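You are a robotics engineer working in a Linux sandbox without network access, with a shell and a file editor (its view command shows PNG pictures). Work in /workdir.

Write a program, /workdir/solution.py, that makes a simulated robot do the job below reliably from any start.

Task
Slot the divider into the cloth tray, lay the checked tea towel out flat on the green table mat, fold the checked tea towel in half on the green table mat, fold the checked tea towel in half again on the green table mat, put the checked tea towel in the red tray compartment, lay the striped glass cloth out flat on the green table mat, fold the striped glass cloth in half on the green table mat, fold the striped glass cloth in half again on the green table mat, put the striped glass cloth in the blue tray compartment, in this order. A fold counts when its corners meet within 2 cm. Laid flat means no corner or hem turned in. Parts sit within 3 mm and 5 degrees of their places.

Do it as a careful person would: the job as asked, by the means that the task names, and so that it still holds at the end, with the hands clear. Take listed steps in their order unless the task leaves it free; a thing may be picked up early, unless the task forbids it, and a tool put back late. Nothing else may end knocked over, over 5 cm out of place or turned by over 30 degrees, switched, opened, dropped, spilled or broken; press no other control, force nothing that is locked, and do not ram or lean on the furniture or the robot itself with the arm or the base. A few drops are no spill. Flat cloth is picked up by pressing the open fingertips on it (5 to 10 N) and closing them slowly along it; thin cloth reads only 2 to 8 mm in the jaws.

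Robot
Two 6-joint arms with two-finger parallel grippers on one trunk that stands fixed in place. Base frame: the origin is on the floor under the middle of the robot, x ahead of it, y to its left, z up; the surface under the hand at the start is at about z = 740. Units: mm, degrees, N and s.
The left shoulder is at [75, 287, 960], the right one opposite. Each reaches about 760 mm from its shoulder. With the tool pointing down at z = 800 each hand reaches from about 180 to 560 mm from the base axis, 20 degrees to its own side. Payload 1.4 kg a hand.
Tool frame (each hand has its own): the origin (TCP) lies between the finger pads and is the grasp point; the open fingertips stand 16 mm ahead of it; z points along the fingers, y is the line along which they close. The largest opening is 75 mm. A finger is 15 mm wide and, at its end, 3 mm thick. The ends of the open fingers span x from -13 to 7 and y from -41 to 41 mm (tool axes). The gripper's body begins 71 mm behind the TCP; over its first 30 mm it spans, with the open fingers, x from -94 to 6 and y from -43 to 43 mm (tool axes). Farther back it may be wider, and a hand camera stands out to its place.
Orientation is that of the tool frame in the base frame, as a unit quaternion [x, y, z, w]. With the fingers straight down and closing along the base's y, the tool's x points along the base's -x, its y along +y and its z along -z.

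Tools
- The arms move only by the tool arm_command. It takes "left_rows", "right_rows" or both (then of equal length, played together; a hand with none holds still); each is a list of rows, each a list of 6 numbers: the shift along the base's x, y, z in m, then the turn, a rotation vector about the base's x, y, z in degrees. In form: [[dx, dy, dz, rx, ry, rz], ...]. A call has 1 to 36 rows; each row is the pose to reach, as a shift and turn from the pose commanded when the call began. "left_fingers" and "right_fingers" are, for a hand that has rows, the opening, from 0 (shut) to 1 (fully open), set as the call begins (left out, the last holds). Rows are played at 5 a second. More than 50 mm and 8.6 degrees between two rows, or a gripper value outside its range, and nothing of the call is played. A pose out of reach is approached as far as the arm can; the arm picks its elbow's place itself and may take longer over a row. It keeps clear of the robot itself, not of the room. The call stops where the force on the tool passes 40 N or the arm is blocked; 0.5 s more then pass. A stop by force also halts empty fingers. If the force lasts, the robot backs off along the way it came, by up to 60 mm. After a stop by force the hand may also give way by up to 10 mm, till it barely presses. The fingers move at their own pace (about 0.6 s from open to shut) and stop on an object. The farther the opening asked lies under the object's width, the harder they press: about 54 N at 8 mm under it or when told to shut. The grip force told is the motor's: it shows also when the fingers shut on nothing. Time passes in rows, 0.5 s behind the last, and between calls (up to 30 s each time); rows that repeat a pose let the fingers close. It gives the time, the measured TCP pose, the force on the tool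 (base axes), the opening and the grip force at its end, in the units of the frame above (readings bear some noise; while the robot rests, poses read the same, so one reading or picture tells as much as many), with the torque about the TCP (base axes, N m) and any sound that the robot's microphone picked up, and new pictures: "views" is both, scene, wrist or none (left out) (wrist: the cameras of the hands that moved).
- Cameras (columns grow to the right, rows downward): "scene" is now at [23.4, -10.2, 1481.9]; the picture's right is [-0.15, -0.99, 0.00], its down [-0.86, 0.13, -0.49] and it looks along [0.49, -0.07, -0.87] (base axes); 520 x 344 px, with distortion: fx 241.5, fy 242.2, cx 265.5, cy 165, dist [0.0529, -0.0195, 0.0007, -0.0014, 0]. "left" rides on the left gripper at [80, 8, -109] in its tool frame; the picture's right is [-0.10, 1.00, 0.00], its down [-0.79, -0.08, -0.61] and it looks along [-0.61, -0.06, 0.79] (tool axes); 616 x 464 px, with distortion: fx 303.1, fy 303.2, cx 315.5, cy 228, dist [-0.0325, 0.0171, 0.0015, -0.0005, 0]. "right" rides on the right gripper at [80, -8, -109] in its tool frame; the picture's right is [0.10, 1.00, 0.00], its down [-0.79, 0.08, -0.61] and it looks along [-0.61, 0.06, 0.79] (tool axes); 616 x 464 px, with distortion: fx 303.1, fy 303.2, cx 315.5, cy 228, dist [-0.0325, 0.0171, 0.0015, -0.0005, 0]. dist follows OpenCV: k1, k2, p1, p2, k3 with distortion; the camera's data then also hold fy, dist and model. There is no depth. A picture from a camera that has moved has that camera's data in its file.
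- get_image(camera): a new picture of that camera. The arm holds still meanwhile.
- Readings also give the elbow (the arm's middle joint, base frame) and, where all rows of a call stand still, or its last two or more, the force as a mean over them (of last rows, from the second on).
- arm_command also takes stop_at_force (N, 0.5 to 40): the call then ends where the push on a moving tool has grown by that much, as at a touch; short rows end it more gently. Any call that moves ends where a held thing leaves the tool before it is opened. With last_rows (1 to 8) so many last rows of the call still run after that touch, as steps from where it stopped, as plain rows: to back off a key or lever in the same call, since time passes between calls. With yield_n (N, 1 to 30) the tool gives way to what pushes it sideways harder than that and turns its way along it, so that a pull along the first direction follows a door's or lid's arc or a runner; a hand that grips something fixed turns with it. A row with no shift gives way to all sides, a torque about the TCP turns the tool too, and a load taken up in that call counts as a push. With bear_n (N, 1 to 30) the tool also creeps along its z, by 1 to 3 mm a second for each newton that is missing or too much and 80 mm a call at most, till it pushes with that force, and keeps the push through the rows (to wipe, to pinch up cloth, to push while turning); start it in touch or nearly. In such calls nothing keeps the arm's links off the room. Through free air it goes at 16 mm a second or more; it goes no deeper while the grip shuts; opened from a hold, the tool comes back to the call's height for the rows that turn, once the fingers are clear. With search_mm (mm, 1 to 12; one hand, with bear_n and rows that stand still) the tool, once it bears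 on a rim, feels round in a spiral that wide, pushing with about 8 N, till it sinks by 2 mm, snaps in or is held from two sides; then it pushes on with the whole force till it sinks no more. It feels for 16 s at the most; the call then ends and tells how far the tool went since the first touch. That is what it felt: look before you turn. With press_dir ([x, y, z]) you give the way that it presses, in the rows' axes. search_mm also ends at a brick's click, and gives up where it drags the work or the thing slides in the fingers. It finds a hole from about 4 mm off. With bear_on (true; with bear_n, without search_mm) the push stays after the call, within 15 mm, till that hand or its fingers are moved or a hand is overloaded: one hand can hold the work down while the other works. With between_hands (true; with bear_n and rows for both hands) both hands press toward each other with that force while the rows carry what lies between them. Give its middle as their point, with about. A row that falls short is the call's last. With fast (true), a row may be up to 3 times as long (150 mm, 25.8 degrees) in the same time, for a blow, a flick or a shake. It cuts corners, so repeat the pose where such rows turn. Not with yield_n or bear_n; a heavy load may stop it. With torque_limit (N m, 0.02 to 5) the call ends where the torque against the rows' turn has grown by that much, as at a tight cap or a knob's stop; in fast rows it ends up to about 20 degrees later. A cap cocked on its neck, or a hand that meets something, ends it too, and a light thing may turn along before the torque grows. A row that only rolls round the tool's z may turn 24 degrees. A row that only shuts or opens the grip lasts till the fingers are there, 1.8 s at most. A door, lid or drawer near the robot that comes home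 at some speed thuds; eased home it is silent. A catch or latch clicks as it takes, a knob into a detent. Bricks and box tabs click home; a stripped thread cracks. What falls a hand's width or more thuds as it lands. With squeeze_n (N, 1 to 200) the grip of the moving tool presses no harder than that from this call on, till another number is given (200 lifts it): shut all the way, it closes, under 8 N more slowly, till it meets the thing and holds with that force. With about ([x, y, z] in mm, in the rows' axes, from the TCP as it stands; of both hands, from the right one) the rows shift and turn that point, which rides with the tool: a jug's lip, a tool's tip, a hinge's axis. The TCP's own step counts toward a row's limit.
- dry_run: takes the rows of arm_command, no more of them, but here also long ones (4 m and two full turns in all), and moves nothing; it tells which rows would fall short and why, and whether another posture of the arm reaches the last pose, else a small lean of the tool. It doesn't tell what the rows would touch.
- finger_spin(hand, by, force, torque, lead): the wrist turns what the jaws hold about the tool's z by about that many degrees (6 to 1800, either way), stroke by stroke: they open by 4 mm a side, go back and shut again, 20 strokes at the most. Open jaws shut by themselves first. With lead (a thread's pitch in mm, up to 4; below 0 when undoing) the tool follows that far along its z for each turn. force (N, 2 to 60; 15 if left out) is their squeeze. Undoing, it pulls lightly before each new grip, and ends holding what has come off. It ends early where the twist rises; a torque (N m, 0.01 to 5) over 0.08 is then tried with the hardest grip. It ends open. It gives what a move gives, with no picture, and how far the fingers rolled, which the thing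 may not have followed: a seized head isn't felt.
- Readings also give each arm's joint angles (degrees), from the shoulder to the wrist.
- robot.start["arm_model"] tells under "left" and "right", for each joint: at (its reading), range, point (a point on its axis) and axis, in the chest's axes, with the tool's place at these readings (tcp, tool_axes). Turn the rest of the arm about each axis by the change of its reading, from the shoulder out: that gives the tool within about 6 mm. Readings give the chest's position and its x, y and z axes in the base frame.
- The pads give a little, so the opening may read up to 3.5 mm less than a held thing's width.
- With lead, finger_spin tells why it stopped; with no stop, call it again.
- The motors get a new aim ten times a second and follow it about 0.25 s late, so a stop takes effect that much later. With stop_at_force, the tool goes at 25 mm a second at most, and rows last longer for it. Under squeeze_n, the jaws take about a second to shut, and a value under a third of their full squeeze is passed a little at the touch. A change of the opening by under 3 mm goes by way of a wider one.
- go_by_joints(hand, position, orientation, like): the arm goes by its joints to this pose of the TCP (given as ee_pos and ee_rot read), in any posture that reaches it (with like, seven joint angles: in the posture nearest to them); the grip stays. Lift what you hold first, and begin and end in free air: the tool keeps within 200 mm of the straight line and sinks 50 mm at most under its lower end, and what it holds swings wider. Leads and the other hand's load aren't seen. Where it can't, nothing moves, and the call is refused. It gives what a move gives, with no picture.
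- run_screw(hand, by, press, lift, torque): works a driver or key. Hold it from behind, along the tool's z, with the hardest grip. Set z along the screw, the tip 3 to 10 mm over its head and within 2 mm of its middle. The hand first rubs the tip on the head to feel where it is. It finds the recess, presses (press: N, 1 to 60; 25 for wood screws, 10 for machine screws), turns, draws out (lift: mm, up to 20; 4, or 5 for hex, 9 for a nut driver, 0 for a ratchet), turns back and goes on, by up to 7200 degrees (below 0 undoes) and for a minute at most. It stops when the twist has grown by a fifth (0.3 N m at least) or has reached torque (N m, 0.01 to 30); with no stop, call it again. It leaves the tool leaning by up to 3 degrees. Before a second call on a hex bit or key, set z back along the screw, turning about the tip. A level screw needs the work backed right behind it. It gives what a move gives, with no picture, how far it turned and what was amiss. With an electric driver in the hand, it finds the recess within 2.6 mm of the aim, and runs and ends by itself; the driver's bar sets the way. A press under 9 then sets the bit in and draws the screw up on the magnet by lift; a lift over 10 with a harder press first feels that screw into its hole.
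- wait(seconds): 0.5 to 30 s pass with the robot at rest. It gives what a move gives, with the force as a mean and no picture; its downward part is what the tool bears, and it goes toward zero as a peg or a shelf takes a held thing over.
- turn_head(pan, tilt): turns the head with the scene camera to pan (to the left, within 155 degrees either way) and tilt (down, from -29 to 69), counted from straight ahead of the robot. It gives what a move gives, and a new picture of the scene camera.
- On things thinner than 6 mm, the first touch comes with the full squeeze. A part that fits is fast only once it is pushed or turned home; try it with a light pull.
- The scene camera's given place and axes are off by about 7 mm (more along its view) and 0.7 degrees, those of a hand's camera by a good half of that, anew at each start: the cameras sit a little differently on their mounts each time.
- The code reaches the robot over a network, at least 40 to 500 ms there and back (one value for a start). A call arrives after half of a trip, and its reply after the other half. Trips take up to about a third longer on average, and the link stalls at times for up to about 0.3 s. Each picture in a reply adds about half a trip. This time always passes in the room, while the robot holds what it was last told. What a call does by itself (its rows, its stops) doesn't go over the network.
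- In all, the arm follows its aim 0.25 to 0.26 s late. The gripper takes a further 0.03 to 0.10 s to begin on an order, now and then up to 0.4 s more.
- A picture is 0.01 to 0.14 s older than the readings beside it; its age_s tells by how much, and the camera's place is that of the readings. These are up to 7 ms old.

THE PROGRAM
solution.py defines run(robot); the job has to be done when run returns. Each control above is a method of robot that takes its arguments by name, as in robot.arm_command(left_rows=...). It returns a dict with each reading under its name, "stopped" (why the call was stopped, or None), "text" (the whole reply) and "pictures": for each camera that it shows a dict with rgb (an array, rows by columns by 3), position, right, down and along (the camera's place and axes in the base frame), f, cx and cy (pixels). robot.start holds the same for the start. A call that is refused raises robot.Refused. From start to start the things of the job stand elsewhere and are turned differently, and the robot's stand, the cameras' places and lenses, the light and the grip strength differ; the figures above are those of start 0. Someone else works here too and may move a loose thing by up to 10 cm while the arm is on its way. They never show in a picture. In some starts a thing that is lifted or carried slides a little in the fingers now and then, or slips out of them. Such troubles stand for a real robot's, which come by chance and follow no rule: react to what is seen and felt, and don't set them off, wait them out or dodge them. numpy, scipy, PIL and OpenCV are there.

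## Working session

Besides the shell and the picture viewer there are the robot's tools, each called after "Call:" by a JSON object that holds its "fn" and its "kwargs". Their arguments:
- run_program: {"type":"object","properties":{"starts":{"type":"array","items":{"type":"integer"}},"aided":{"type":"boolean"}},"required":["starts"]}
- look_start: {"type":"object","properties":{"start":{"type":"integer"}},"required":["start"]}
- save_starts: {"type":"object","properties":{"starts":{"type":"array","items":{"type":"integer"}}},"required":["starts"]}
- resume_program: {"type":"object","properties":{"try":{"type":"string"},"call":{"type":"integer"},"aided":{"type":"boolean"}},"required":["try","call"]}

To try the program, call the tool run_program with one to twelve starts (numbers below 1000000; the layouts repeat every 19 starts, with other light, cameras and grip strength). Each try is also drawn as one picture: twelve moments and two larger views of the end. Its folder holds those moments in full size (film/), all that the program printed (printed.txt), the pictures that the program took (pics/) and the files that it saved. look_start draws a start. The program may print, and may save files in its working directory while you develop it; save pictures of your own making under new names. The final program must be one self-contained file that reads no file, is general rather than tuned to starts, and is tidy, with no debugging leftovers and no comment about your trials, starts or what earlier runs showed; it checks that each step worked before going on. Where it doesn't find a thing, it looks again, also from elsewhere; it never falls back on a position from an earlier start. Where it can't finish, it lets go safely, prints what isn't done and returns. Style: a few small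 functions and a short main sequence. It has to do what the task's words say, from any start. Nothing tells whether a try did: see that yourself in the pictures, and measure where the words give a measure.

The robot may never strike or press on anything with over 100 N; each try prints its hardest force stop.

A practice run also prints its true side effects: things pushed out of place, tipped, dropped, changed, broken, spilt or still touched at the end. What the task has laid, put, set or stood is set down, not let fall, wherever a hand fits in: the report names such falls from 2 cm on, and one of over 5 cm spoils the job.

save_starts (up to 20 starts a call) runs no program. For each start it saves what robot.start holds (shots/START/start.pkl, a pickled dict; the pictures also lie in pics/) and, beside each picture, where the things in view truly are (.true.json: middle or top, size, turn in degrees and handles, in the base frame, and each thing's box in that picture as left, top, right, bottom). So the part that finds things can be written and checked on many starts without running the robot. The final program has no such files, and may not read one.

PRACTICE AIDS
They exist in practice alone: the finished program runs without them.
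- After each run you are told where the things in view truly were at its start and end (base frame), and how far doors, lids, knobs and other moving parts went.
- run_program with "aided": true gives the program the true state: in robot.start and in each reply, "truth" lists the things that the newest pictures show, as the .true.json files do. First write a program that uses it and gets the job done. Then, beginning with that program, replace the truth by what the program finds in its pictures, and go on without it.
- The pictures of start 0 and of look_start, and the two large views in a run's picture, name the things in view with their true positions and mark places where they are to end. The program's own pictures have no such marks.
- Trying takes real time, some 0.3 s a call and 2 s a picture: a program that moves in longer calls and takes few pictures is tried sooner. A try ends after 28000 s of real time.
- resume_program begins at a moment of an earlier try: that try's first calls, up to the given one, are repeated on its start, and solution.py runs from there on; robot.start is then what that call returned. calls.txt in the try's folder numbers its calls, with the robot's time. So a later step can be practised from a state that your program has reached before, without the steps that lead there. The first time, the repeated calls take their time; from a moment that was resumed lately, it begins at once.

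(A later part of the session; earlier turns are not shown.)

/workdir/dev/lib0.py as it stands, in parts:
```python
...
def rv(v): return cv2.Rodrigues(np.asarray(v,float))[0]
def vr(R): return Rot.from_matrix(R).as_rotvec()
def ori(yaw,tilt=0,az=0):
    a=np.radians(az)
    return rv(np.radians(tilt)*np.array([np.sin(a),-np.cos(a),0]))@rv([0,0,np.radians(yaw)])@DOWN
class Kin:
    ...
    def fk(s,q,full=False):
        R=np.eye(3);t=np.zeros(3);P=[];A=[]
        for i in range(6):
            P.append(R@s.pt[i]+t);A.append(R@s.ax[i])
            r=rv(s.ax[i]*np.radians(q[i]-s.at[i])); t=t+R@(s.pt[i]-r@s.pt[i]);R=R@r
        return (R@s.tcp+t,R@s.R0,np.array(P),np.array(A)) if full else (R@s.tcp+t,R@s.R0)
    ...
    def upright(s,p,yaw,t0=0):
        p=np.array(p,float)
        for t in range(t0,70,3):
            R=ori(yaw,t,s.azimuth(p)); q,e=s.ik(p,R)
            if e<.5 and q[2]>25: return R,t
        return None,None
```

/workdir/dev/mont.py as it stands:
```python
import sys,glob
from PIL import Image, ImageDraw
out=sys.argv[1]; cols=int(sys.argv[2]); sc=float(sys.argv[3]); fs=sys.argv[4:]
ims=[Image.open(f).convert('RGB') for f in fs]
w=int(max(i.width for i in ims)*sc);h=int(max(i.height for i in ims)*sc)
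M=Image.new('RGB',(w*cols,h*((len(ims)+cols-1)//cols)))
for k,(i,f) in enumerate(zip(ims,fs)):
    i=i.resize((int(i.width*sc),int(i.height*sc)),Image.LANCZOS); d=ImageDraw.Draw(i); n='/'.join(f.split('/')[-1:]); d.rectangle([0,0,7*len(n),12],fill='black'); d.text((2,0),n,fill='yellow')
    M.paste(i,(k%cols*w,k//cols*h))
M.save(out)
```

Call:
{"fn": "run_program", "kwargs": {"starts": [0,1,2,3]}}

```text
start 0: the program ran to its end; ended at 88 s after 82 calls; force stops 0; side effects: none; picture: runs/004_start0/film.png
truly, at the start (base frame, mm): cloth tray middle [504.0, -421.0, 760.0], turned -90.0 degrees; tray divider middle [436.0, -261.0, 766.0], turned 0.0 degrees; checked tea towel middle [607.0, 301.0, 754.0]; green table mat top [575.0, -30.0, 741.0], turned -90.0 degrees; red tray compartment top [602.0, -421.0, 746.0], turned -90.0 degrees; striped glass cloth middle [398.0, 305.0, 750.0]; blue tray compartment top [406.0, -421.0, 746.0], turned -90.0 degrees
truly, at the end (base frame, mm): cloth tray middle [504.0, -421.0, 760.0], turned -90.0 degrees; tray divider middle [436.0, -261.0, 766.0], turned 0.0 degrees; checked tea towel middle [607.0, 301.0, 754.0]; green table mat top [575.0, -30.0, 741.0], turned -90.0 degrees; red tray compartment top [602.0, -421.0, 746.0], turned -90.0 degrees; striped glass cloth middle [398.0, 305.0, 750.0]; blue tray compartment top [406.0, -421.0, 746.0], turned -90.0 degrees; lemon curd jar middle [385.0, -660.0, 766.0], turned -90.0 degrees; plum jam jar middle [375.0, -755.0, 766.0], turned -90.0 degrees; shortbread box middle [505.0, -660.0, 756.0], turned 3.0 degrees; fudge box middle [490.0, -750.0, 755.0], turned -4.0 degrees
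left [250. 150. 980.] 0 [ 1.  -1.8  0.2] [0.6, -0.7, 0.4]
left [250. -30. 960.] 0 [-0.6 -0.6  2.3] [-1.2, 2.2, -0.1]
left [280.  60. 900.] 0 [ 0.2 -0.7 -0.4] [-0.6, -0.7, -0.2]
left [330. 180. 860.] 0 [ 1.6  0.7 -1.1] [1.8, -1.0, -0.3]
left [330. -80. 840.] 0 [-0.3 -0.8  1.7] [-2.8, 3.0, 0.8]
left [420. 100. 880.] 0 [-0.3  0.6 -1.6] [-0.2, -0.6, 0.4]
left [450. -20. 830.] 9 [-0.3 -0.3  1. ] [-1.5, 2.1, -0.2]
left [560. 140. 830.] 12 [-0.4 -0.4 -1.3] [1.9, -0.2, 0.3]
left [560.   0. 830.] 24 [-1.4 -1.3 -4.8] [3.4, -2.0, -0.1]
left [350. 100. 790.] 0 [-0.2  0.3 -1.7] [2.4, -1.7, -0.8]
left [400. 150. 960.] 0 [-0.7  0.1 -2.7] [0.8, 0.0, -0.7]
left [ 330.  100. 1060.] 15 [ 0.8  0.1 -2.1] [1.3, 0.0, 0.4]
right [ 250. -210.  980.] 0 [ 1.2  1.1 -0.2] [-0.1, 0.7, 0.7]
right [250. -30. 960.] 0 [0.6 1.6 0.8] [-1.8, -1.8, -0.5]
right [ 280. -120.  900.] 0 [-0.1  0.2 -0.5] [0.5, 0.2, -0.3]
right [ 330. -240.  860.] 0 [1.3 0.1 0.6] [0.9, 0.1, 0.2]
right [330.  20. 840.] 0 [-0.5  1.3  2.2] [-2.8, -2.5, -0.1]
right [ 420. -160.  880.] 0 [-0.4 -0.7 -1.5] [-0.4, -0.3, -1.1]
right [450. -40. 830.] 0 [1.6 0.4 2.6] [-3.2, -1.7, -1.3]
right [ 560. -200.  830.] 9 [ 0.8 -0.2  0.9] [0.4, -0.2, 0.6]
right [560. -60. 830.] 15 [0.1 0.7 0.3] [-2.2, -1.4, -1.1]
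right [ 350. -160.  790.] 0 [-0.9 -0.8 -1.6] [2.5, 1.6, -1.1]
right [ 400. -210.  960.] 0 [-0.5  0.5 -2.7] [-0.4, 0.1, -1.4]
right [ 330. -160. 1060.] 12 [ 0.   0.  -1.7] [0.6, 0.0, -0.5]

start 1: the program ran to its end; ended at 108 s after 82 calls; force stops 0; side effects: none; picture: runs/004_start1/film.png
truly, at the start (base frame, mm): cloth tray middle [502.0, -422.0, 760.0], turned -91.0 degrees; tray divider middle [465.0, -266.0, 766.0], turned -3.0 degrees; checked tea towel middle [607.0, 301.0, 754.0]; green table mat top [575.0, -30.0, 741.0], turned -90.0 degrees; red tray compartment top [600.0, -423.0, 746.0], turned -91.0 degrees; striped glass cloth middle [398.0, 305.0, 750.0]; blue tray compartment top [404.0, -420.0, 746.0], turned -91.0 degrees
truly, at the end (base frame, mm): cloth tray middle [502.0, -422.0, 760.0], turned -91.0 degrees; tray divider middle [465.0, -266.0, 766.0], turned -3.0 degrees; checked tea towel middle [607.0, 301.0, 754.0]; green table mat top [575.0, -30.0, 741.0], turned -90.0 degrees; red tray compartment top [600.0, -423.0, 746.0], turned -91.0 degrees; striped glass cloth middle [398.0, 305.0, 750.0]; blue tray compartment top [404.0, -420.0, 746.0], turned -91.0 degrees; lemon curd jar middle [385.0, -660.0, 766.0], turned -90.0 degrees; plum jam jar middle [375.0, -755.0, 766.0], turned -90.0 degrees; shortbread box middle [505.0, -660.0, 756.0], turned 3.0 degrees; fudge box middle [490.0, -750.0, 755.0], turned -4.0 degrees
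left [250. 150. 980.] 0 [ 0.8 -0.9 -0.1] [0.5, 0.6, -0.9]
left [250. -30. 960.] 0 [-0.2  0.4  0.5] [-1.9, 1.4, -1.8]
left [280.  60. 900.] 0 [ 0.2 -1.3 -0.3] [1.1, -1.3, 0.6]
left [330. 180. 860.] 0 [ 0.8  0.2 -0.5] [1.3, -1.0, 0.0]
left [330. -80. 840.] 0 [-0.6 -0.4  2. ] [-1.6, 2.6, 0.1]
left [420. 100. 880.] 0 [-0.5  0.5 -1.2] [1.7, -0.3, -0.3]
left [450. -20. 830.] 9 [0.  0.9 0.2] [0.6, -0.1, 1.4]
left [560. 140. 830.] 12 [2.5 0.2 1.4] [6.1, -2.2, 1.3]
left [560.   0. 830.] 24 [-1.2 -2.1  3.3] [-10.1, 7.0, -1.3]
left [350. 100. 790.] 0 [ 1.7 -1.3 -1.5] [2.5, -2.2, -0.2]
left [400. 150. 960.] 0 [-0.9  0.6 -2.8] [0.0, -0.8, -0.7]
left [ 330.  100. 1060.] 15 [ 0.6  0.1 -2.9] [-0.8, 0.4, -2.0]
right [ 250. -210.  980.] 0 [ 0.3  0.3 -0.1] [1.3, -0.3, -0.3]
right [250. -30. 960.] 0 [-0.5  0.3 -0.7] [-0.1, -0.5, -1.4]
right [ 280. -120.  900.] 0 [-0.4  0.8 -0.4] [0.5, 1.7, -1.1]
right [ 330. -240.  860.] 0 [ 2.6 -0.2  1.5] [0.4, -0.2, 0.7]
right [330.  20. 840.] 0 [-1.5  1.9  1.1] [-2.8, -1.7, 0.5]
right [ 420. -160.  880.] 0 [ 0.2 -0.3 -2.2] [2.6, 0.6, -0.3]
right [450. -40. 830.] 0 [1.5 0.5 2.1] [-2.2, -1.6, 0.0]
right [ 560. -200.  830.] 9 [ 0.6 -1.  -0.2] [1.8, -0.9, 0.2]
right [560. -60. 830.] 15 [-0.6  1.3 -0.8] [1.6, 1.3, 0.1]
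right [ 350. -160.  790.] 0 [-1.1 -0.4 -1.1] [1.0, 0.7, -0.8]
right [ 400. -210.  960.] 0 [-1.   0.  -3.1] [-0.4, 0.1, -0.5]
right [ 330. -160. 1060.] 12 [ 0.5  0.3 -2.9] [-0.1, -0.5, -0.5]

start 2: the program ran to its end; ended at 85 s after 82 calls; force stops 0; side effects: none; picture: runs/004_start2/film.png
truly, at the start (base frame, mm): cloth tray middle [505.0, -430.0, 760.0], turned -90.0 degrees; tray divider middle [456.0, -264.0, 766.0], turned 2.0 degrees; checked tea towel middle [607.0, 301.0, 754.0]; green table mat top [575.0, -30.0, 741.0], turned -90.0 degrees; red tray compartment top [603.0, -430.0, 746.0], turned -90.0 degrees; striped glass cloth middle [398.0, 305.0, 750.0]; blue tray compartment top [407.0, -430.0, 746.0], turned -90.0 degrees; lemon curd jar middle [385.0, -660.0, 766.0], turned -90.0 degrees; plum jam jar middle [375.0, -755.0, 766.0], turned -90.0 degrees; shortbread box middle [505.0, -660.0, 756.0], turned 3.0 degrees; fudge box middle [490.0, -750.0, 755.0], turned -4.0 degrees
truly, at the end (base frame, mm): cloth tray middle [505.0, -430.0, 760.0], turned -90.0 degrees; tray divider middle [456.0, -264.0, 766.0], turned 2.0 degrees; checked tea towel middle [607.0, 301.0, 754.0]; green table mat top [575.0, -30.0, 741.0], turned -90.0 degrees; red tray compartment top [603.0, -430.0, 746.0], turned -90.0 degrees; striped glass cloth middle [398.0, 305.0, 750.0]; blue tray compartment top [407.0, -430.0, 746.0], turned -90.0 degrees; lemon curd jar middle [385.0, -660.0, 766.0], turned -90.0 degrees; plum jam jar middle [375.0, -755.0, 766.0], turned -90.0 degrees; shortbread box middle [505.0, -660.0, 756.0], turned 3.0 degrees; fudge box middle [490.0, -750.0, 755.0], turned -4.0 degrees
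left [250. 150. 980.] 0 [ 0.7 -1.7 -0.8] [1.1, -0.1, -0.3]
left [250. -30. 960.] 0 [-0.7  0.4  1.4] [-1.4, 2.4, -1.3]
left [280.  60. 900.] 0 [ 0.2 -0.8 -0.7] [1.7, -2.4, 0.1]
left [330. 180. 860.] 0 [ 0.2  0.9 -1.1] [0.7, -1.0, 0.1]
left [330. -80. 840.] 0 [-0.8 -0.8  1.3] [0.1, -0.8, -0.1]
left [420. 100. 880.] 0 [ 0.3  0.2 -1.6] [0.0, -1.0, -1.3]
left [450. -20. 830.] 9 [ 1.4 -0.6  6.6] [2.4, -1.6, 2.0]
left [560. 140. 830.] 12 [ 0.4  1.3 -3.7] [8.2, -3.9, 1.3]
left [560.   0. 830.] 24 [-2.9 -0.2 -3.1] [-7.2, 4.7, -1.6]
left [350. 100. 790.] 0 [-5.5  2.3 -3.9] [-1.0, 1.7, -1.1]
left [400. 150. 960.] 0 [-0.5 -0.1 -3.2] [0.3, -0.8, -0.4]
left [ 330.  100. 1060.] 15 [ 1.2 -0.1 -2.4] [0.0, 0.8, -1.4]
right [ 250. -210.  980.] 0 [0.4 1.9 0.4] [0.1, 1.1, 0.6]
right [250. -30. 960.] 0 [-0.5  0.8  0. ] [-1.7, -1.1, -0.9]
right [ 280. -120.  900.] 0 [-0.2  0.7  0.1] [0.8, 2.7, 0.1]
right [ 330. -240.  860.] 0 [ 0.8 -0.9  0.7] [0.1, 0.3, -0.6]
right [330.  20. 840.] 0 [-0.7  2.1  2.2] [-1.7, -2.2, -0.5]
right [ 420. -160.  880.] 0 [-0.1  0.2 -1.5] [2.4, 0.8, -0.6]
right [450. -40. 830.] 0 [ 0.9 -0.1  3.5] [-9.1, -5.4, -1.3]
right [ 560. -200.  830.] 9 [ 1.2 -1.3  2.2] [-5.0, -1.3, 0.2]
right [560. -60. 830.] 15 [0.3 1.7 2. ] [1.3, 1.1, -0.2]
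right [ 350. -160.  790.] 0 [-0.3  0.9 -4.6] [5.8, 3.1, -2.2]
right [ 400. -210.  960.] 0 [-0.4 -0.4 -2.8] [0.8, 0.8, -0.5]
right [ 330. -160. 1060.] 12 [ 0.2 -0.6 -0.5] [-1.2, -0.1, -1.5]

start 3: the program ran to its end; ended at 107 s after 82 calls; force stops 0; side effects: none; picture: runs/004_start3/film.png
truly, at the start (base frame, mm): cloth tray middle [505.0, -430.0, 760.0], turned -90.0 degrees; tray divider middle [501.0, -266.0, 766.0], turned -2.0 degrees; checked tea towel middle [607.0, 301.0, 754.0]; green table mat top [575.0, -30.0, 741.0], turned -90.0 degrees; red tray compartment top [603.0, -430.0, 746.0], turned -90.0 degrees; striped glass cloth middle [398.0, 305.0, 750.0]; blue tray compartment top [407.0, -430.0, 746.0], turned -90.0 degrees; lemon curd jar middle [385.0, -660.0, 766.0], turned -90.0 degrees; plum jam jar middle [375.0, -755.0, 766.0], turned -90.0 degrees; shortbread box middle [505.0, -660.0, 756.0], turned 3.0 degrees; fudge box middle [490.0, -750.0, 755.0], turned -4.0 degrees
truly, at the end (base frame, mm): cloth tray middle [505.0, -430.0, 760.0], turned -90.0 degrees; tray divider middle [501.0, -266.0, 766.0], turned -2.0 degrees; checked tea towel middle [607.0, 301.0, 754.0]; green table mat top [575.0, -30.0, 741.0], turned -90.0 degrees; red tray compartment top [603.0, -430.0, 746.0], turned -90.0 degrees; striped glass cloth middle [398.0, 305.0, 750.0]; blue tray compartment top [407.0, -430.0, 746.0], turned -90.0 degrees; lemon curd jar middle [385.0, -660.0, 766.0], turned -90.0 degrees; plum jam jar middle [375.0, -755.0, 766.0], turned -90.0 degrees; shortbread box middle [505.0, -660.0, 756.0], turned 3.0 degrees; fudge box middle [490.0, -750.0, 755.0], turned -4.0 degrees
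left [250. 150. 980.] 0 [ 0.9 -1.2 -0.5] [0.7, -0.2, 0.4]
left [250. -30. 960.] 0 [-0.1 -0.6  0.2] [-1.4, 1.9, -0.8]
left [280.  60. 900.] 0 [-0.3 -0.6 -0.7] [1.2, -0.5, 0.1]
left [330. 180. 860.] 0 [ 0.7  0.8 -1. ] [0.8, -1.0, 0.1]
left [330. -80. 840.] 0 [-0.2 -0.4  1.6] [-2.2, 1.7, 0.1]
left [420. 100. 880.] 0 [-0.3  0.3 -2.3] [2.5, -1.3, 1.2]
left [450. -20. 830.] 9 [0.6 0.4 2.3] [-2.5, 2.5, -0.3]
left [560. 140. 830.] 12 [0.8 1.  1.2] [-1.5, 0.4, -0.1]
left [560.   0. 830.] 24 [-2.9 -2.  -5.6] [-0.3, -0.2, -0.4]
left [350. 100. 790.] 0 [-0.4  0.3 -0.9] [0.5, -0.9, -0.2]
left [400. 150. 960.] 0 [ 0.3 -0.3 -2.8] [0.8, -0.7, -1.1]
left [ 330.  100. 1060.] 15 [ 0.9 -0.3 -2.6] [1.4, -0.6, 0.3]
right [ 250. -210.  980.] 0 [ 0.5  0.2 -0.3] [1.0, 1.0, -0.6]
right [250. -30. 960.] 0 [0.3 0.6 0.2] [-0.9, -1.1, -0.7]
right [ 280. -120.  900.] 0 [0.3 0.8 0.2] [1.3, 0.9, 0.8]
right [ 330. -240.  860.] 0 [1.2 0.2 0.5] [0.3, 0.6, 0.2]
right [330.  20. 840.] 0 [-0.9  1.8  1.5] [-1.8, -2.3, -0.7]
right [ 420. -160.  880.] 0 [ 0.  -0.1 -2.5] [1.9, 0.8, -0.3]
right [450. -40. 830.] 0 [ 1.4 -0.5  1.3] [0.2, 0.4, 0.1]
right [ 560. -200.  830.] 9 [ 0.2 -0.2  0.5] [-1.8, -0.1, -0.7]
right [560. -60. 830.] 15 [-2.4  0.7 -4.2] [0.6, -0.2, -0.4]
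right [ 350. -160.  790.] 0 [ 0.2  0.1 -1.9] [1.4, 1.3, -0.7]
right [ 400. -210.  960.] 0 [-0.6  0.5 -2.7] [-0.3, 0.4, -0.4]
right [ 330. -160. 1060.] 12 [ 0.1 -0.5 -1.4] [0.9, -0.3, -0.8]
```

```bash
cd /workdir; python3 dev/mont.py v.png 6 0.5 $(ls runs/004_start1/pics/*.png | tail -n +4)
```

```text
(no output)
```

View /workdir/v.png

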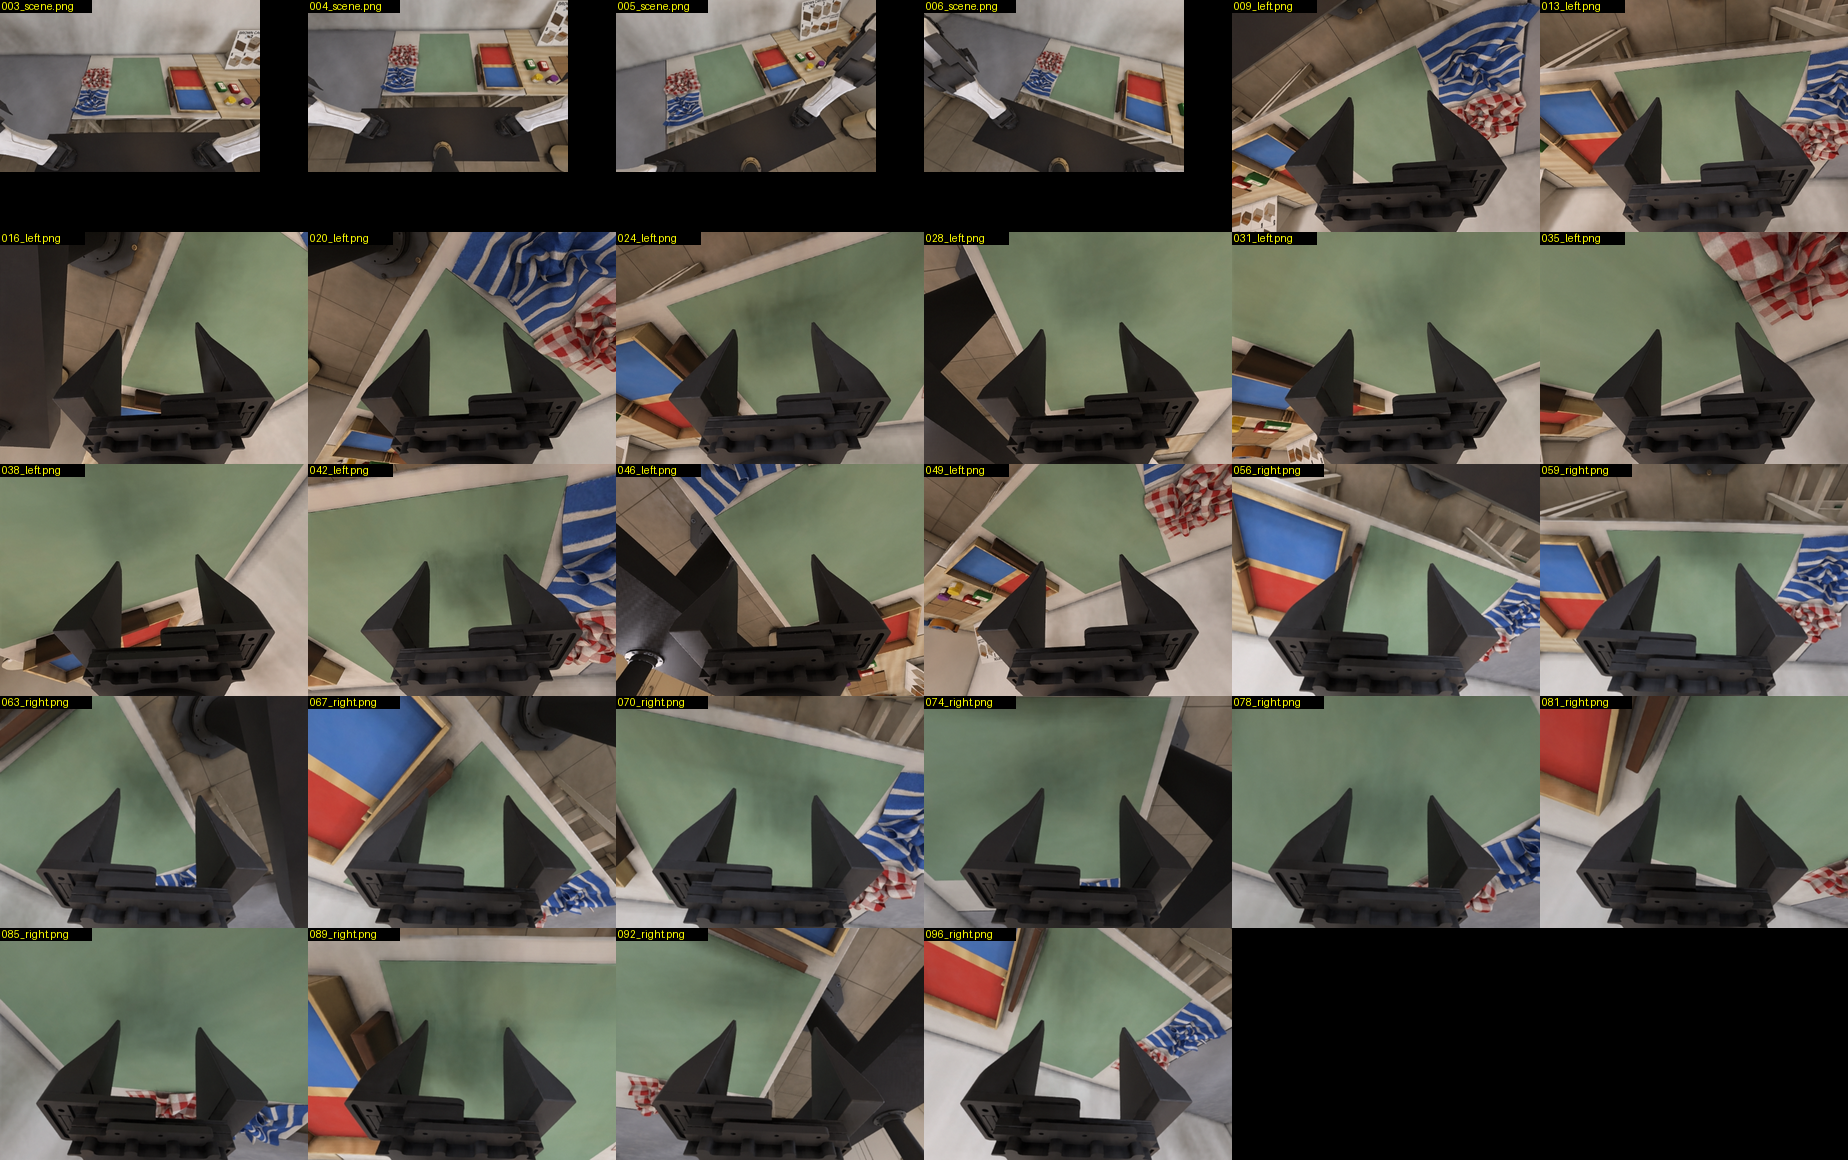

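```bash
cd /workdir; cat >> dev/lib0.py <<'E'

from scipy.optimize import least_squares
from scipy import ndimage as ndi
class Cam:
    def __init__(s,pic):
        s.rgb=pic['rgb']; s.p=np.array(pic['position'],float)
        s.R=Rot.from_matrix(np.array([pic['right'],pic['down'],pic['along']]).T).as_matrix()
        s.K=np.array([[pic['f'],0,pic['cx']],[0,pic.get('fy',pic['f']),pic['cy']],[0,0,1.]]); s.d=np.array(pic.get('dist',np.zeros(5)),float)
    def rays(s,uv):
        n=cv2.undistortPoints(np.asarray(uv,float).reshape(-1,1,2),s.K,s.d).reshape(-1,2)
        return np.c_[n,np.ones(len(n))]
    def ground(s,uv,z):
        d=s.rays(uv)@s.R.T
        return s.p+d*((z-s.p[2])/d[:,2])[:,None]
    def px(s,P):
        c=(np.asarray(P,float).reshape(-1,3)-s.p)@s.R
        x,y=c[:,0]/c[:,2],c[:,1]/c[:,2]; r2=x*x+y*y; k1,k2,p1,p2,k3=s.d; g=1+r2*(k1+r2*(k2+r2*k3))
        return np.c_[s.K[0,0]*(x*g+2*p1*x*y+p2*(r2+2*x*x))+s.K[0,2], s.K[1,1]*(y*g+p1*(r2+2*y*y)+2*p2*x*y)+s.K[1,2]]
    def top(s,x0,x1,y0,y1,z,res=1.):
        X,Y=np.meshgrid(np.arange(x1,x0,-res),np.arange(y1,y0,-res),indexing='ij')
        uv=s.px(np.c_[X.ravel(),Y.ravel(),np.full(X.size,z)]).reshape(*X.shape,2).astype(np.float32)
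        return cv2.remap(s.rgb,uv[...,0],uv[...,1],cv2.INTER_CUBIC)
def green(rgb):
    f=cv2.GaussianBlur(rgb.astype(np.float32),(0,0),.7)
    return (f[...,1]-(f[...,0]+f[...,2])/2)/(f.sum(2)/3+15), f
def mat_edges(rgb):
    g,f=green(rgb)
    m=(g>.12)&(f[...,1]>f[...,0]*1.04)&(f[...,1]>f[...,2]*1.04)
    m=ndi.binary_opening(m,iterations=2)
    lab,n=ndi.label(m); sz=ndi.sum(m,lab,range(1,n+1)); m=np.isin(lab,1+np.nonzero(sz>600)[0])
    sm=cv2.GaussianBlur(m.astype(np.float32),(0,0),2.)
    gy,gx=np.gradient(sm)
    v,u=np.nonzero(m&~ndi.binary_erosion(m,border_value=1))
    nrm=-np.c_[gx[v,u],gy[v,u]]; nrm/=np.linalg.norm(nrm,axis=1)[:,None]+1e-9
    t=np.arange(-4,5.01,.5); P=np.c_[u,v][:,None]+nrm[:,None]*t[None,:,None]
    H,W=m.shape; ok=(P.min((1,2))>1)&(P[...,0].max(1)<W-2)&(P[...,1].max(1)<H-2)
    r=rgb.astype(np.float32)
    C=np.stack([ndi.map_coordinates(r[...,c],[P[...,1],P[...,0]],order=1) for c in range(3)],-1)
    a,b=C[:,:3].mean(1),C[:,-3:].mean(1)
    ok&=(b.min(1)>a[:,1]*.95)&(b.max(1)-b.min(1)<.3*b.max(1))
    w=np.clip(((C-b[:,None])*(a-b)[:,None]).sum(2)/(((a-b)**2).sum(1)[:,None]+1e-6),0,1)
    s=t[0]-.25+w.sum(1)*.5
    return (np.c_[u,v]+nrm*s[:,None])[ok],nrm[ok]
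E
cat > dev/cal1.py <<'E'
import sys; sys.path.insert(0,'/workdir/dev')
from lib0 import *
def rect_res(cam_p,cam_R,rays,mat=(575,-30,0)):
    d=rays@cam_R.T; t=(741-cam_p[2])/np.minimum(d[:,2],-.02); P=cam_p+d*t[:,None]
    a=P[:,0]-mat[0]; b=P[:,1]-mat[1]
    ex=np.abs(a)-280; ey=np.abs(b)-220
    usex=ex>ey
    n=np.where(usex[:,None],[1.,0,0],[0,1.,0]); e=np.where(usex,ex,ey)
    J=t[:,None]*(n@cam_R[:,:2]-((d*n).sum(1)/d[:,2])[:,None]*cam_R[2,:2])
    return e/np.linalg.norm(J,axis=1)*303
def torques(K,q):
    p,R,P,A=K.fk(q,True)
    cm=[((P[1]+P[2])/2,1.5),((P[2]+P[3])/2,1.0),(P[4],.5),(P[5],.4),(P[5]+R[:,2]*40,.6)]
    first=[1,2,3,4,5]; T=np.zeros(6)
    for j in range(6):
        for (c,m),f in zip(cm,first):
            if f>=j: T[j]+=A[j]@np.cross(c-P[j],[0,0,-9.81*m])/1000
    return T
for st in range(4):
  S,log=pickle.load(open(f'/workdir/runs/004_start{st}/log.pkl','rb'))
  for h in('left','right'):
    K=Kin(S['arm_model'][h]); D=[]
    for hh,r,pic in log:
        if hh!=h: continue
        c=Cam(pic); uv,_=mat_edges(c.rgb); uv=uv[::4]
        q=np.array(r[h+'_joint angles'])[J]; p=np.array(r[h+'_ee_pos']); R=Rot.from_quat(r[h+'_ee_rot']).as_matrix()
        D.append(dict(rays=c.rays(uv),q=q,p=p,R=R,cp=R.T@(c.p-p),cR=R.T@c.R,T=torques(K,q),fk=K.fk(q)))
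    def tool(x,d,mode):
        dq=x[:6]+(np.r_[0,x[12:15],0,0]*d['T'] if mode>=1 else 0)
        p,R=K.fk(d['q']+dq); p0,R0=d['fk']
        return d['p']+p-p0,R@R0.T@d['R']
    def campose(x,d,mode):
        p,R=tool(x,d,mode)
        return p+R@(d['cp']+x[6:9]),R@rv(np.radians(x[9:12]))@d['cR']
    for mode in(0,1):
        x=np.zeros(15)
        for fs in(20,5,1):
            f=lambda x:np.r_[np.concatenate([rect_res(*campose(x,d,mode),d['rays']) for d in D]),x[6:9]/3,x[9:12]/.4,x[:6]/5,x[12:]/2]
            x=least_squares(f,x,loss='cauchy',f_scale=fs).x
        res=[np.median(np.abs(rect_res(*campose(x,d,mode),d['rays']))) for d in D]
        print(st,h,mode,'dq',x[:6].round(2),'cam',x[6:9],x[9:12],'k',(x[12:]*100),'res',np.array(res))
    print('   tcp err',[ (tool(x,d,1)[0]-d['p']).round(0).tolist() for d in D[::3]], [np.degrees(vr(tool(x,d,1)[1]@d['R'].T)).round(1).tolist() for d in D[::4]], 'fk-p',np.abs(np.array([d['fk'][0]-d['p'] for d in D])).max(0))
E
time python3 dev/cal1.py
```

```text
0 left 0 dq [ 0.6  0.6  0.2 -0.8  1.7 -0.6] cam [-3.9  1.2 -1.6] [-0.5 -0.5 -0.1] k [0. 0. 0.] res [0.9 0.2 0.3 0.7 0.5 0.4 2.1 0.6 1.3 0.3 0.3 1.2]
0 left 1 dq [ 0.8 -0.3  0.7 -0.8  1.8 -0.5] cam [-4.6  1.5  2.2] [-0.5 -0.5 -0.1] k [ 2.  -6.5 69.6] res [0.6 0.2 0.4 0.6 0.2 0.6 2.3 0.3 1.1 0.3 0.3 0.2]
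   tcp err [[2.0, 1.0, -1.0], [2.0, 1.0, -1.0], [-0.0, -1.0, -1.0], [0.0, 1.0, -2.0]] [[1.2, -1.4, -1.2], [0.9, -1.6, -1.3], [1.6, -1.0, -0.5]] fk-p [0.4 0.4 0.6]
0 right 0 dq [ 1.1  0.5  0.3 -0.3  3.3 -3. ] cam [-10.2  -5.2   2. ] [-0.1  0.  -0.1] k [0. 0. 0.] res [1.  0.3 0.6 0.7 0.6 0.6 0.5 0.3 1.3 0.2 0.3 0.5]
0 right 1 dq [ 1.1 -0.1  1.   0.8  3.2 -3.1] cam [-9.7 -4.4 10.1] [-0.1 -0.1 -0. ] k [  1.2 -34.3 123.5] res [0.5 0.1 0.7 0.8 0.3 0.1 0.2 0.2 0.1 0.2 0.3 0.5]
   tcp err [[2.0, -7.0, 4.0], [3.0, -5.0, 4.0], [1.0, -3.0, 3.0], [-0.0, -6.0, 1.0]] [[-3.1, -1.1, 4.2], [-2.5, -2.1, 4.2], [-3.8, -1.2, 3.3]] fk-p [0.3 0.5 0.5]
1 left 0 dq [ 1.3  0.1  1.5 -4.3  1.9  0. ] cam [  3.4  -4.9 -15.8] [-0.5  0.2 -0.1] k [0. 0. 0.] res [0.5 0.5 0.4 1.4 0.2 0.8 2.5 4.1 0.2 0.3 3.7 1.3]
1 left 1 dq [ 1.2 -2.7  2.6 -2.8  2.  -0.2] cam [ 3.7 -4.3 -3. ] [-0.3  0.1 -0.1] k [ 12.4 -28.3  34.6] res [0.3 0.3 0.6 1.9 0.2 0.4 1.6 3.  0.3 0.2 2.4 1.1]
   tcp err [[5.0, -3.0, 1.0], [6.0, -4.0, 3.0], [4.0, -10.0, 4.0], [4.0, -5.0, 2.0]] [[-0.5, -4.1, -1.3], [-0.9, -3.3, -1.3], [0.0, -3.2, -0.5]] fk-p [0.3 0.4 0.5]
1 right 0 dq [-0.   1.2 -1.3  2.1  1.3  5.4] cam [-6.3 -2.1  0.3] [0.3 0.1 0.1] k [0. 0. 0.] res [0.5 0.2 0.8 0.4 0.5 0.5 1.7 0.3 0.7 0.2 1.6 0.6]
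1 right 1 dq [ 0.1  1.4 -1.8  1.2  1.4  5.4] cam [-5.7 -3.  -1.2] [ 0.2 -0.   0.1] k [-3.7 24.7 67. ] res [0.7 0.2 0.7 0.4 0.5 0.5 0.2 0.4 0.3 0.2 1.2 0.8]
   tcp err [[-3.0, -1.0, -1.0], [-5.0, -2.0, -2.0], [-5.0, -3.0, -4.0], [-2.0, -1.0, -3.0]] [[-2.2, 1.2, -5.3], [-2.2, 0.1, -5.3], [-1.0, 1.7, -5.5]] fk-p [0.4 0.4 0.3]
2 left 0 dq [ 1.6 -0.3  1.5 -3.7  1.3 37.9] cam [-27.5  73.3  -2.7] [-0.3 -0.8 37.7] k [0. 0. 0.] res [0.4 0.6 1.  0.4 0.2 0.5 2.2 6.9 2.1 0.2 0.5 1.1]
2 left 1 dq [ 1.9 -4.2  2.9 -3.9  1.6  0.7] cam [-2.3 -1.1  7.4] [-0.5 -0.3  0.2] k [16.8  7.2 14.9] res [0.2 0.2 0.6 0.3 0.2 0.2 2.5 2.8 3.3 0.1 0.3 0.5]
   tcp err [[-1.0, -4.0, -2.0], [-1.0, -6.0, 1.0], [-3.0, -14.0, 3.0], [-2.0, -7.0, 2.0]] [[-1.0, -4.0, -1.1], [-1.2, -2.9, -1.2], [-0.4, -2.6, -0.6]] fk-p [0.6 0.4 0.3]
2 right 0 dq [ -0.2   3.  -12.6  14.7   0.6  -0.7] cam [-6.9 -5.1 43.1] [-0.6 -1.1  0.1] k [0. 0. 0.] res [0.5 0.4 4.2 7.  2.  0.7 4.5 0.5 2.4 0.8 9.  1.1]
2 right 1 dq [ -1.4   9.4 -20.1   2.1   0.3  -1.9] cam [  0.5   4.5 -30.1] [ 0.1  0.  -0. ] k [ -33.4  343.1 -237.1] res [ 1.2  0.5  0.4  8.   0.6  0.2  0.1 11.7  0.3  0.3  0.7  2.2]
   tcp err [[8.0, -5.0, -17.0], [9.0, -7.0, -18.0], [0.0, -17.0, -30.0], [17.0, -4.0, -17.0]] [[-3.0, 6.4, 0.5], [-3.3, 2.9, 0.5], [-2.9, 3.6, 0.4]] fk-p [0.4 0.5 0.7]
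3 left 0 dq [ 0.6  0.7 -0.3 -0.9  1.3  0.5] cam [ 10.2  -1.7 -13.5] [-0.6 -0.8 -0. ] k [0. 0. 0.] res [0.4 0.5 0.5 0.8 0.2 0.8 1.  0.9 0.6 0.2 0.7 0.5]
3 left 1 dq [ 0.9 -1.1  0.5 -1.2  1.6  0.6] cam [ 8.  -0.2 -8.9] [-0.3 -0.6 -0.1] k [ 6.4  2.6 19.6] res [0.3 0.3 0.3 0.8 0.2 0.8 1.4 1.  1.1 0.2 0.7 0.7]
   tcp err [[2.0, -1.0, -1.0], [2.0, -1.0, 1.0], [-0.0, -4.0, -1.0], [1.0, -2.0, -0.0]] [[0.6, -1.9, -0.2], [0.4, -1.7, -0.2], [0.6, -1.2, 0.3]] fk-p [0.3 0.4 0.5]
3 right 0 dq [-0.1  1.  -1.2  1.1  0.2 -0.3] cam [ 1.9  3.8 -2.7] [ 0.4 -0.9  0. ] k [0. 0. 0.] res [0.5 0.2 0.8 0.5 0.3 0.2 2.6 0.3 0.6 0.3 0.1 0.2]
3 right 1 dq [-0.1 -0.3 -1.   0.1  0.3 -0.2] cam [-0.2  3.  -2.7] [ 0.4 -0.8 -0. ] k [  4.6  27.  -42.2] res [0.9 0.2 0.6 0.6 0.4 0.3 0.8 0.2 0.4 0.2 0.3 0.5]
   tcp err [[-1.0, -2.0, -1.0], [-1.0, -2.0, -1.0], [-1.0, -3.0, -4.0], [-1.0, -2.0, -1.0]] [[-0.4, 0.2, 0.1], [-0.7, 0.2, 0.1], [-0.7, 0.4, 0.1]] fk-p [0.4 0.4 0.4]
real	1m9.072s
user	1m53.447s
sys	0m0.862s
```

```bash
cd /workdir; cat >> dev/lib0.py <<'E'

class Bot:
    def __init__(s,robot,aim=None):
        s.robot=robot; s.r=robot.start; s.log=open('log.txt','w')
        M=robot.start.get('arm_model') or pickle.load(open('/workdir/shots/0/start.pkl','rb'))['arm_model']
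        s.K={h:Kin(M[h]) for h in('left','right')}
        if 'left_ee_pos' not in s.r: s.r=robot.wait(seconds=.5)
        s.aim={h:s.pose(h) for h in s.K}; s.truth=None
    def say(s,*a): print(*a,file=s.log,flush=True)
    def pose(s,h): return np.array(s.r[h+'_ee_pos'],float),Rot.from_quat(s.r[h+'_ee_rot']).as_matrix()
    def sync(s,h): s.aim[h]=s.pose(h)
    def note(s,tag,hs):
        r=s.r
        s.say(f"{r['t']:.1f}",tag,*[f"| {h} {r[h+'_ee_pos']} aim {s.aim[h][0]} F {r[h+'_contact_force']} w {r[h+'_width']} g {r[h+'_gripper_force']}" for h in hs], r['stopped'] or '')
    def go(s,h,p,R):
        s.r=s.robot.go_by_joints(hand=h,position=list(map(float,p)),orientation=Rot.from_matrix(R).as_quat().tolist())
        s.aim[h]=(np.array(p,float),R); s.note('go',[h])
    def move(s,paths,step=25,turn=6,hold=0,fingers=None,tag='move',**kw):
        paths={h:[s.aim[h]]+[(np.array(p,float),R if R is not None else s.aim[h][1]) for p,R in w] for h,w in paths.items()}
        out={h:[] for h in paths}
        for k in range(1,len(next(iter(paths.values())))):
            n=max(max(np.ceil(np.linalg.norm(w[k][0]-w[k-1][0])/step),np.ceil(np.degrees(np.linalg.norm(vr(w[k][1]@w[k-1][1].T)))/turn),1) for w in paths.values())
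            for h,w in paths.items():
                d=vr(w[k][1]@w[k-1][1].T)
                out[h]+=[(w[k-1][0]+(w[k][0]-w[k-1][0])*i/n,rv(d*i/n)@w[k-1][1]) for i in range(1,int(n)+1)]
        for h in out: out[h]+=[out[h][-1]]*hold
        N=len(next(iter(out.values())))
        for a in range(0,N,36):
            args=dict(kw)
            for h in out:
                p0,R0=s.aim[h]
                args[h+'_rows']=[np.r_[(p-p0)/1000,np.degrees(vr(R@R0.T))].tolist() for p,R in out[h][a:a+36]]
                if fingers and h in fingers: args[h+'_fingers']=float(fingers[h])
            s.r=s.robot.arm_command(**args)
            for h in out: s.aim[h]=out[h][a:a+36][-1]
            s.note(tag,list(out))
            if s.r['stopped'] or 'bear_n' in kw:
                s.say('   ',[l for l in s.r['text'].split('\n') if not l.startswith(('left_','right_','chest','head','t:')) and 'joints allow' not in l])
            if s.r['stopped']:
                for h in out: s.sync(h)
                break
        return s.r
    def still(s,hs,n=1,**kw): return s.move({h:[s.aim[h]] for h in hs},hold=n-1,**kw)
    def pic(s,c,name=None):
        r=s.robot.get_image(camera=c); p=r['pictures'][c]
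        if r.get('truth'):
            s.truth={t['name']:t for t in r['truth']}
            s.say('  pic',c,name,*[f"{n[:7]} {np.array(t['corners']).astype(int).tolist()} top {t['top_z']}" for n,t in s.truth.items() if 'corners' in t and n[:7] in getattr(s,'watch','checked striped')])
        if name: cv2.imwrite(f'x_{name}.png',p['rgb'][...,::-1])
        return Cam(p)
E
cat > solution.py <<'E'
import sys; sys.path.insert(0,'/workdir/dev')
from lib0 import *
def run(robot):
    b=Bot(robot); b.watch='checked'
    b.r=robot.turn_head(pan=0,tilt=58)
    b.go('right',[400,20,790],ori(60,10,45))
    R=ori(-50,0,0)
    p=np.array([525,205,800.])
    b.go('left',p,R)
    b.still(['left'],3,fingers={'left':.55})
    b.pic('left','01'); b.pic('right','02')
    b.move({'left':[([525,205,764],None)]},step=10)
    b.still(['left'],10,bear_n=7,tag='bear')
    b.pic('left','03'); b.pic('right','04')
    b.still(['left'],10,bear_n=7,fingers={'left':0},squeeze_n=30,tag='close')
    b.pic('left','05'); b.pic('right','06')
    b.sync('left')
    b.move({'left':[([525,205,800],None)]},step=10)
    b.pic('left','07'); b.pic('right','08')
    b.go('right',[250,-300,950],ori(30))
    R2,t=b.K['left'].upright([400,-100,790],-50)
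    b.move({'left':[([480,50,790],None),([400,-100,790],R2)]},step=15)
    b.pic('left','09'); b.pic('scene','10')
    R3,t=b.K['left'].upright([450,0,1150],-50)
    b.move({'left':[([450,0,1150],R3)]},step=20,hold=5)
    b.go('right',[250,-300,950],ori(55,45,50))
    b.pic('left','11'); b.pic('scene','12'); b.pic('right','13')
E
```

```text
(no output)
```

Call:
{"fn": "run_program", "kwargs": {"starts": [3], "aided": true}}

```text
start 3: the program crashed; ended at 2 s after 2 calls; force stops 0; side effects: none; picture: runs/005_start3/film.png
truly, at the start (base frame, mm): cloth tray middle [505.0, -430.0, 760.0], turned -90.0 degrees; tray divider middle [501.0, -266.0, 766.0], turned -2.0 degrees; checked tea towel middle [607.0, 301.0, 754.0]; green table mat top [575.0, -30.0, 741.0], turned -90.0 degrees; red tray compartment top [603.0, -430.0, 746.0], turned -90.0 degrees; striped glass cloth middle [398.0, 305.0, 750.0]; blue tray compartment top [407.0, -430.0, 746.0], turned -90.0 degrees; lemon curd jar middle [385.0, -660.0, 766.0], turned -90.0 degrees; plum jam jar middle [375.0, -755.0, 766.0], turned -90.0 degrees; shortbread box middle [505.0, -660.0, 756.0], turned 3.0 degrees; fudge box middle [490.0, -750.0, 755.0], turned -4.0 degrees
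truly, at the end (base frame, mm): cloth tray middle [505.0, -430.0, 760.0], turned -90.0 degrees; tray divider middle [501.0, -266.0, 766.0], turned -2.0 degrees; checked tea towel middle [607.0, 301.0, 754.0]; green table mat top [575.0, -30.0, 741.0], turned -90.0 degrees; red tray compartment top [603.0, -430.0, 746.0], turned -90.0 degrees; striped glass cloth middle [398.0, 305.0, 750.0]; blue tray compartment top [407.0, -430.0, 746.0], turned -90.0 degrees; lemon curd jar middle [385.0, -660.0, 766.0], turned -90.0 degrees; plum jam jar middle [375.0, -755.0, 766.0], turned -90.0 degrees; shortbread box middle [505.0, -660.0, 756.0], turned 3.0 degrees; fudge box middle [490.0, -750.0, 755.0], turned -4.0 degrees
Traceback (most recent call last):
  File "solution.py", line 6, in run
    b.go('right',[400,20,790],ori(60,10,45))
    ~~~~^^^^^^^^^^^^^^^^^^^^^^^^^^^^^^^^^^^^
  File "/workdir/dev/lib0.py", line 98, in go
    s.r=s.robot.go_by_joints(hand=h,position=list(map(float,p)),orientation=Rot.from_matrix(R).as_quat().tolist())
        ~~~~~~~~~~~~~~~~~~~~^^^^^^^^^^^^^^^^^^^^^^^^^^^^^^^^^^^^^^^^^^^^^^^^^^^^^^^^^^^^^^^^^^^^^^^^^^^^^^^^^^^^^^
Refused: it found no way there; nothing moved
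```

```bash
cd /workdir; python3 - <<'E'
s=open('solution.py').read()
s=s.replace("    b.go('right',[400,20,790],ori(60,10,45))\n","")
s=s.replace("    b.go('left',p,R)\n","    b.go('left',p,R)\n    b.go('right',[400,0,790],ori(55,15,45))\n")
open('solution.py','w').write(s)
E
```

```text
(no output)
```

Call:
{"fn": "run_program", "kwargs": {"starts": [3], "aided": true}}

```text
start 3: the program ran to its end; ended at 45 s after 25 calls; force stops 0; side effects: none; picture: runs/006_start3/film.png
truly, at the start (base frame, mm): cloth tray middle [505.0, -430.0, 760.0], turned -90.0 degrees; tray divider middle [501.0, -266.0, 766.0], turned -2.0 degrees; checked tea towel middle [607.0, 301.0, 754.0]; green table mat top [575.0, -30.0, 741.0], turned -90.0 degrees; red tray compartment top [603.0, -430.0, 746.0], turned -90.0 degrees; striped glass cloth middle [398.0, 305.0, 750.0]; blue tray compartment top [407.0, -430.0, 746.0], turned -90.0 degrees; lemon curd jar middle [385.0, -660.0, 766.0], turned -90.0 degrees; plum jam jar middle [375.0, -755.0, 766.0], turned -90.0 degrees; shortbread box middle [505.0, -660.0, 756.0], turned 3.0 degrees; fudge box middle [490.0, -750.0, 755.0], turned -4.0 degrees
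truly, at the end (base frame, mm): cloth tray middle [505.0, -430.0, 760.0], turned -90.0 degrees; tray divider middle [501.0, -266.0, 766.0], turned -2.0 degrees; checked tea towel middle [607.0, 301.0, 754.0]; green table mat top [575.0, -30.0, 741.0], turned -90.0 degrees; red tray compartment top [603.0, -430.0, 746.0], turned -90.0 degrees; striped glass cloth middle [398.0, 305.0, 750.0]; blue tray compartment top [407.0, -430.0, 746.0], turned -90.0 degrees; lemon curd jar middle [385.0, -660.0, 766.0], turned -90.0 degrees
```

```bash
cd /workdir; cat runs/006_start3/log.txt; python3 dev/mont.py v.png 4 0.75 runs/006_start3/x_*.png
```

```text
3.3 go | left [524.1, 208.4, 799.2] aim [525. 205. 800.] F [-8.7, 2.5, 0.2] w 75.1 g 0.1 
5.3 go | right [399.5, 2.7, 791.9] aim [400.   0. 790.] F [-4.8, -4.1, 0.8] w 75.0 g 0.2 
7.1 move | left [524.6, 205.7, 798.7] aim [525. 205. 800.] F [2.8, -1.2, -1.0] w 41.1 g 0.0 
  pic left 01 checked [[545, 413, 738], [505, 185, 748], [717, 207, 741], [669, 407, 747]] top 785.0
  pic right 02 checked [[545, 413, 738], [505, 185, 748], [717, 207, 741], [669, 407, 747]] top 785.0
10.2 move | left [525.8, 204.3, 766.8] aim [525. 205. 764.] F [9.4, -1.4, -0.8] w 41.1 g 0.0 
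13.2 bear | left [526.6, 204.6, 758.9] aim [525. 205. 764.] F [4.2, -0.7, 5.4] w 41.1 g 0.0 
    []
  pic left 03 checked [[545, 413, 738], [505, 184, 742], [717, 207, 741], [669, 407, 747]] top 785.0
  pic right 04 checked [[545, 413, 738], [505, 184, 742], [717, 207, 741], [669, 407, 747]] top 785.0
22.2 close | left [527.3, 204.7, 756.0] aim [525. 205. 764.] F [-3.9, 0.1, 8.8] w 0.0 g 3.2 
    []
  pic left 05 checked [[545, 413, 738], [523, 197, 740], [717, 207, 741], [669, 407, 747]] top 785.0
  pic right 06 checked [[545, 413, 738], [523, 197, 740], [717, 207, 741], [669, 407, 747]] top 785.0
25.3 move | left [520.8, 207.0, 765.0] aim [525. 205. 800.] F [-2.5, 0.9, -1.5] w 0.0 g 2.1 
  pic left 07 checked [[545, 413, 738], [511, 188, 746], [717, 207, 741], [669, 407, 747]] top 785.0
  pic right 08 checked [[545, 413, 738], [511, 188, 746], [717, 207, 741], [669, 407, 747]] top 785.0
28.3 go | right [249.5, -300.6, 949.2] aim [ 250. -300.  950.] F [-3.6, 0.8, -2.7] w 75.0 g 0.1 
34.0 move | left [399.9, -99.5, 761.2] aim [ 400. -100.  790.] F [-6.4, 7.3, 0.0] w 0.0 g 2.6 
  pic left 09 checked [[545, 413, 738], [511, 188, 746], [717, 207, 741], [669, 407, 747]] top 785.0
  pic scene 10 checked [[545, 413, 738], [511, 188, 746], [717, 207, 741], [669, 407, 747]] top 785.0
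41.3 move | left [447.7, -1.4, 1116.6] aim [ 450.    0. 1150.] F [1.4, -2.0, 0.6] w 0.0 g 2.5 
42.8 go | right [251.0, -300.1, 950.7] aim [ 250. -300.  950.] F [-0.1, 3.7, -1.7] w 75.0 g 0.1 
  pic left 11 checked [[545, 413, 738], [511, 188, 746], [717, 207, 741], [669, 407, 747]] top 785.0
  pic scene 12 checked [[545, 413, 738], [511, 188, 746], [717, 207, 741], [669, 407, 747]] top 785.0
  pic right 13 checked [[545, 413, 738], [511, 188, 746], [717, 207, 741], [669, 407, 747]] top 785.0
```

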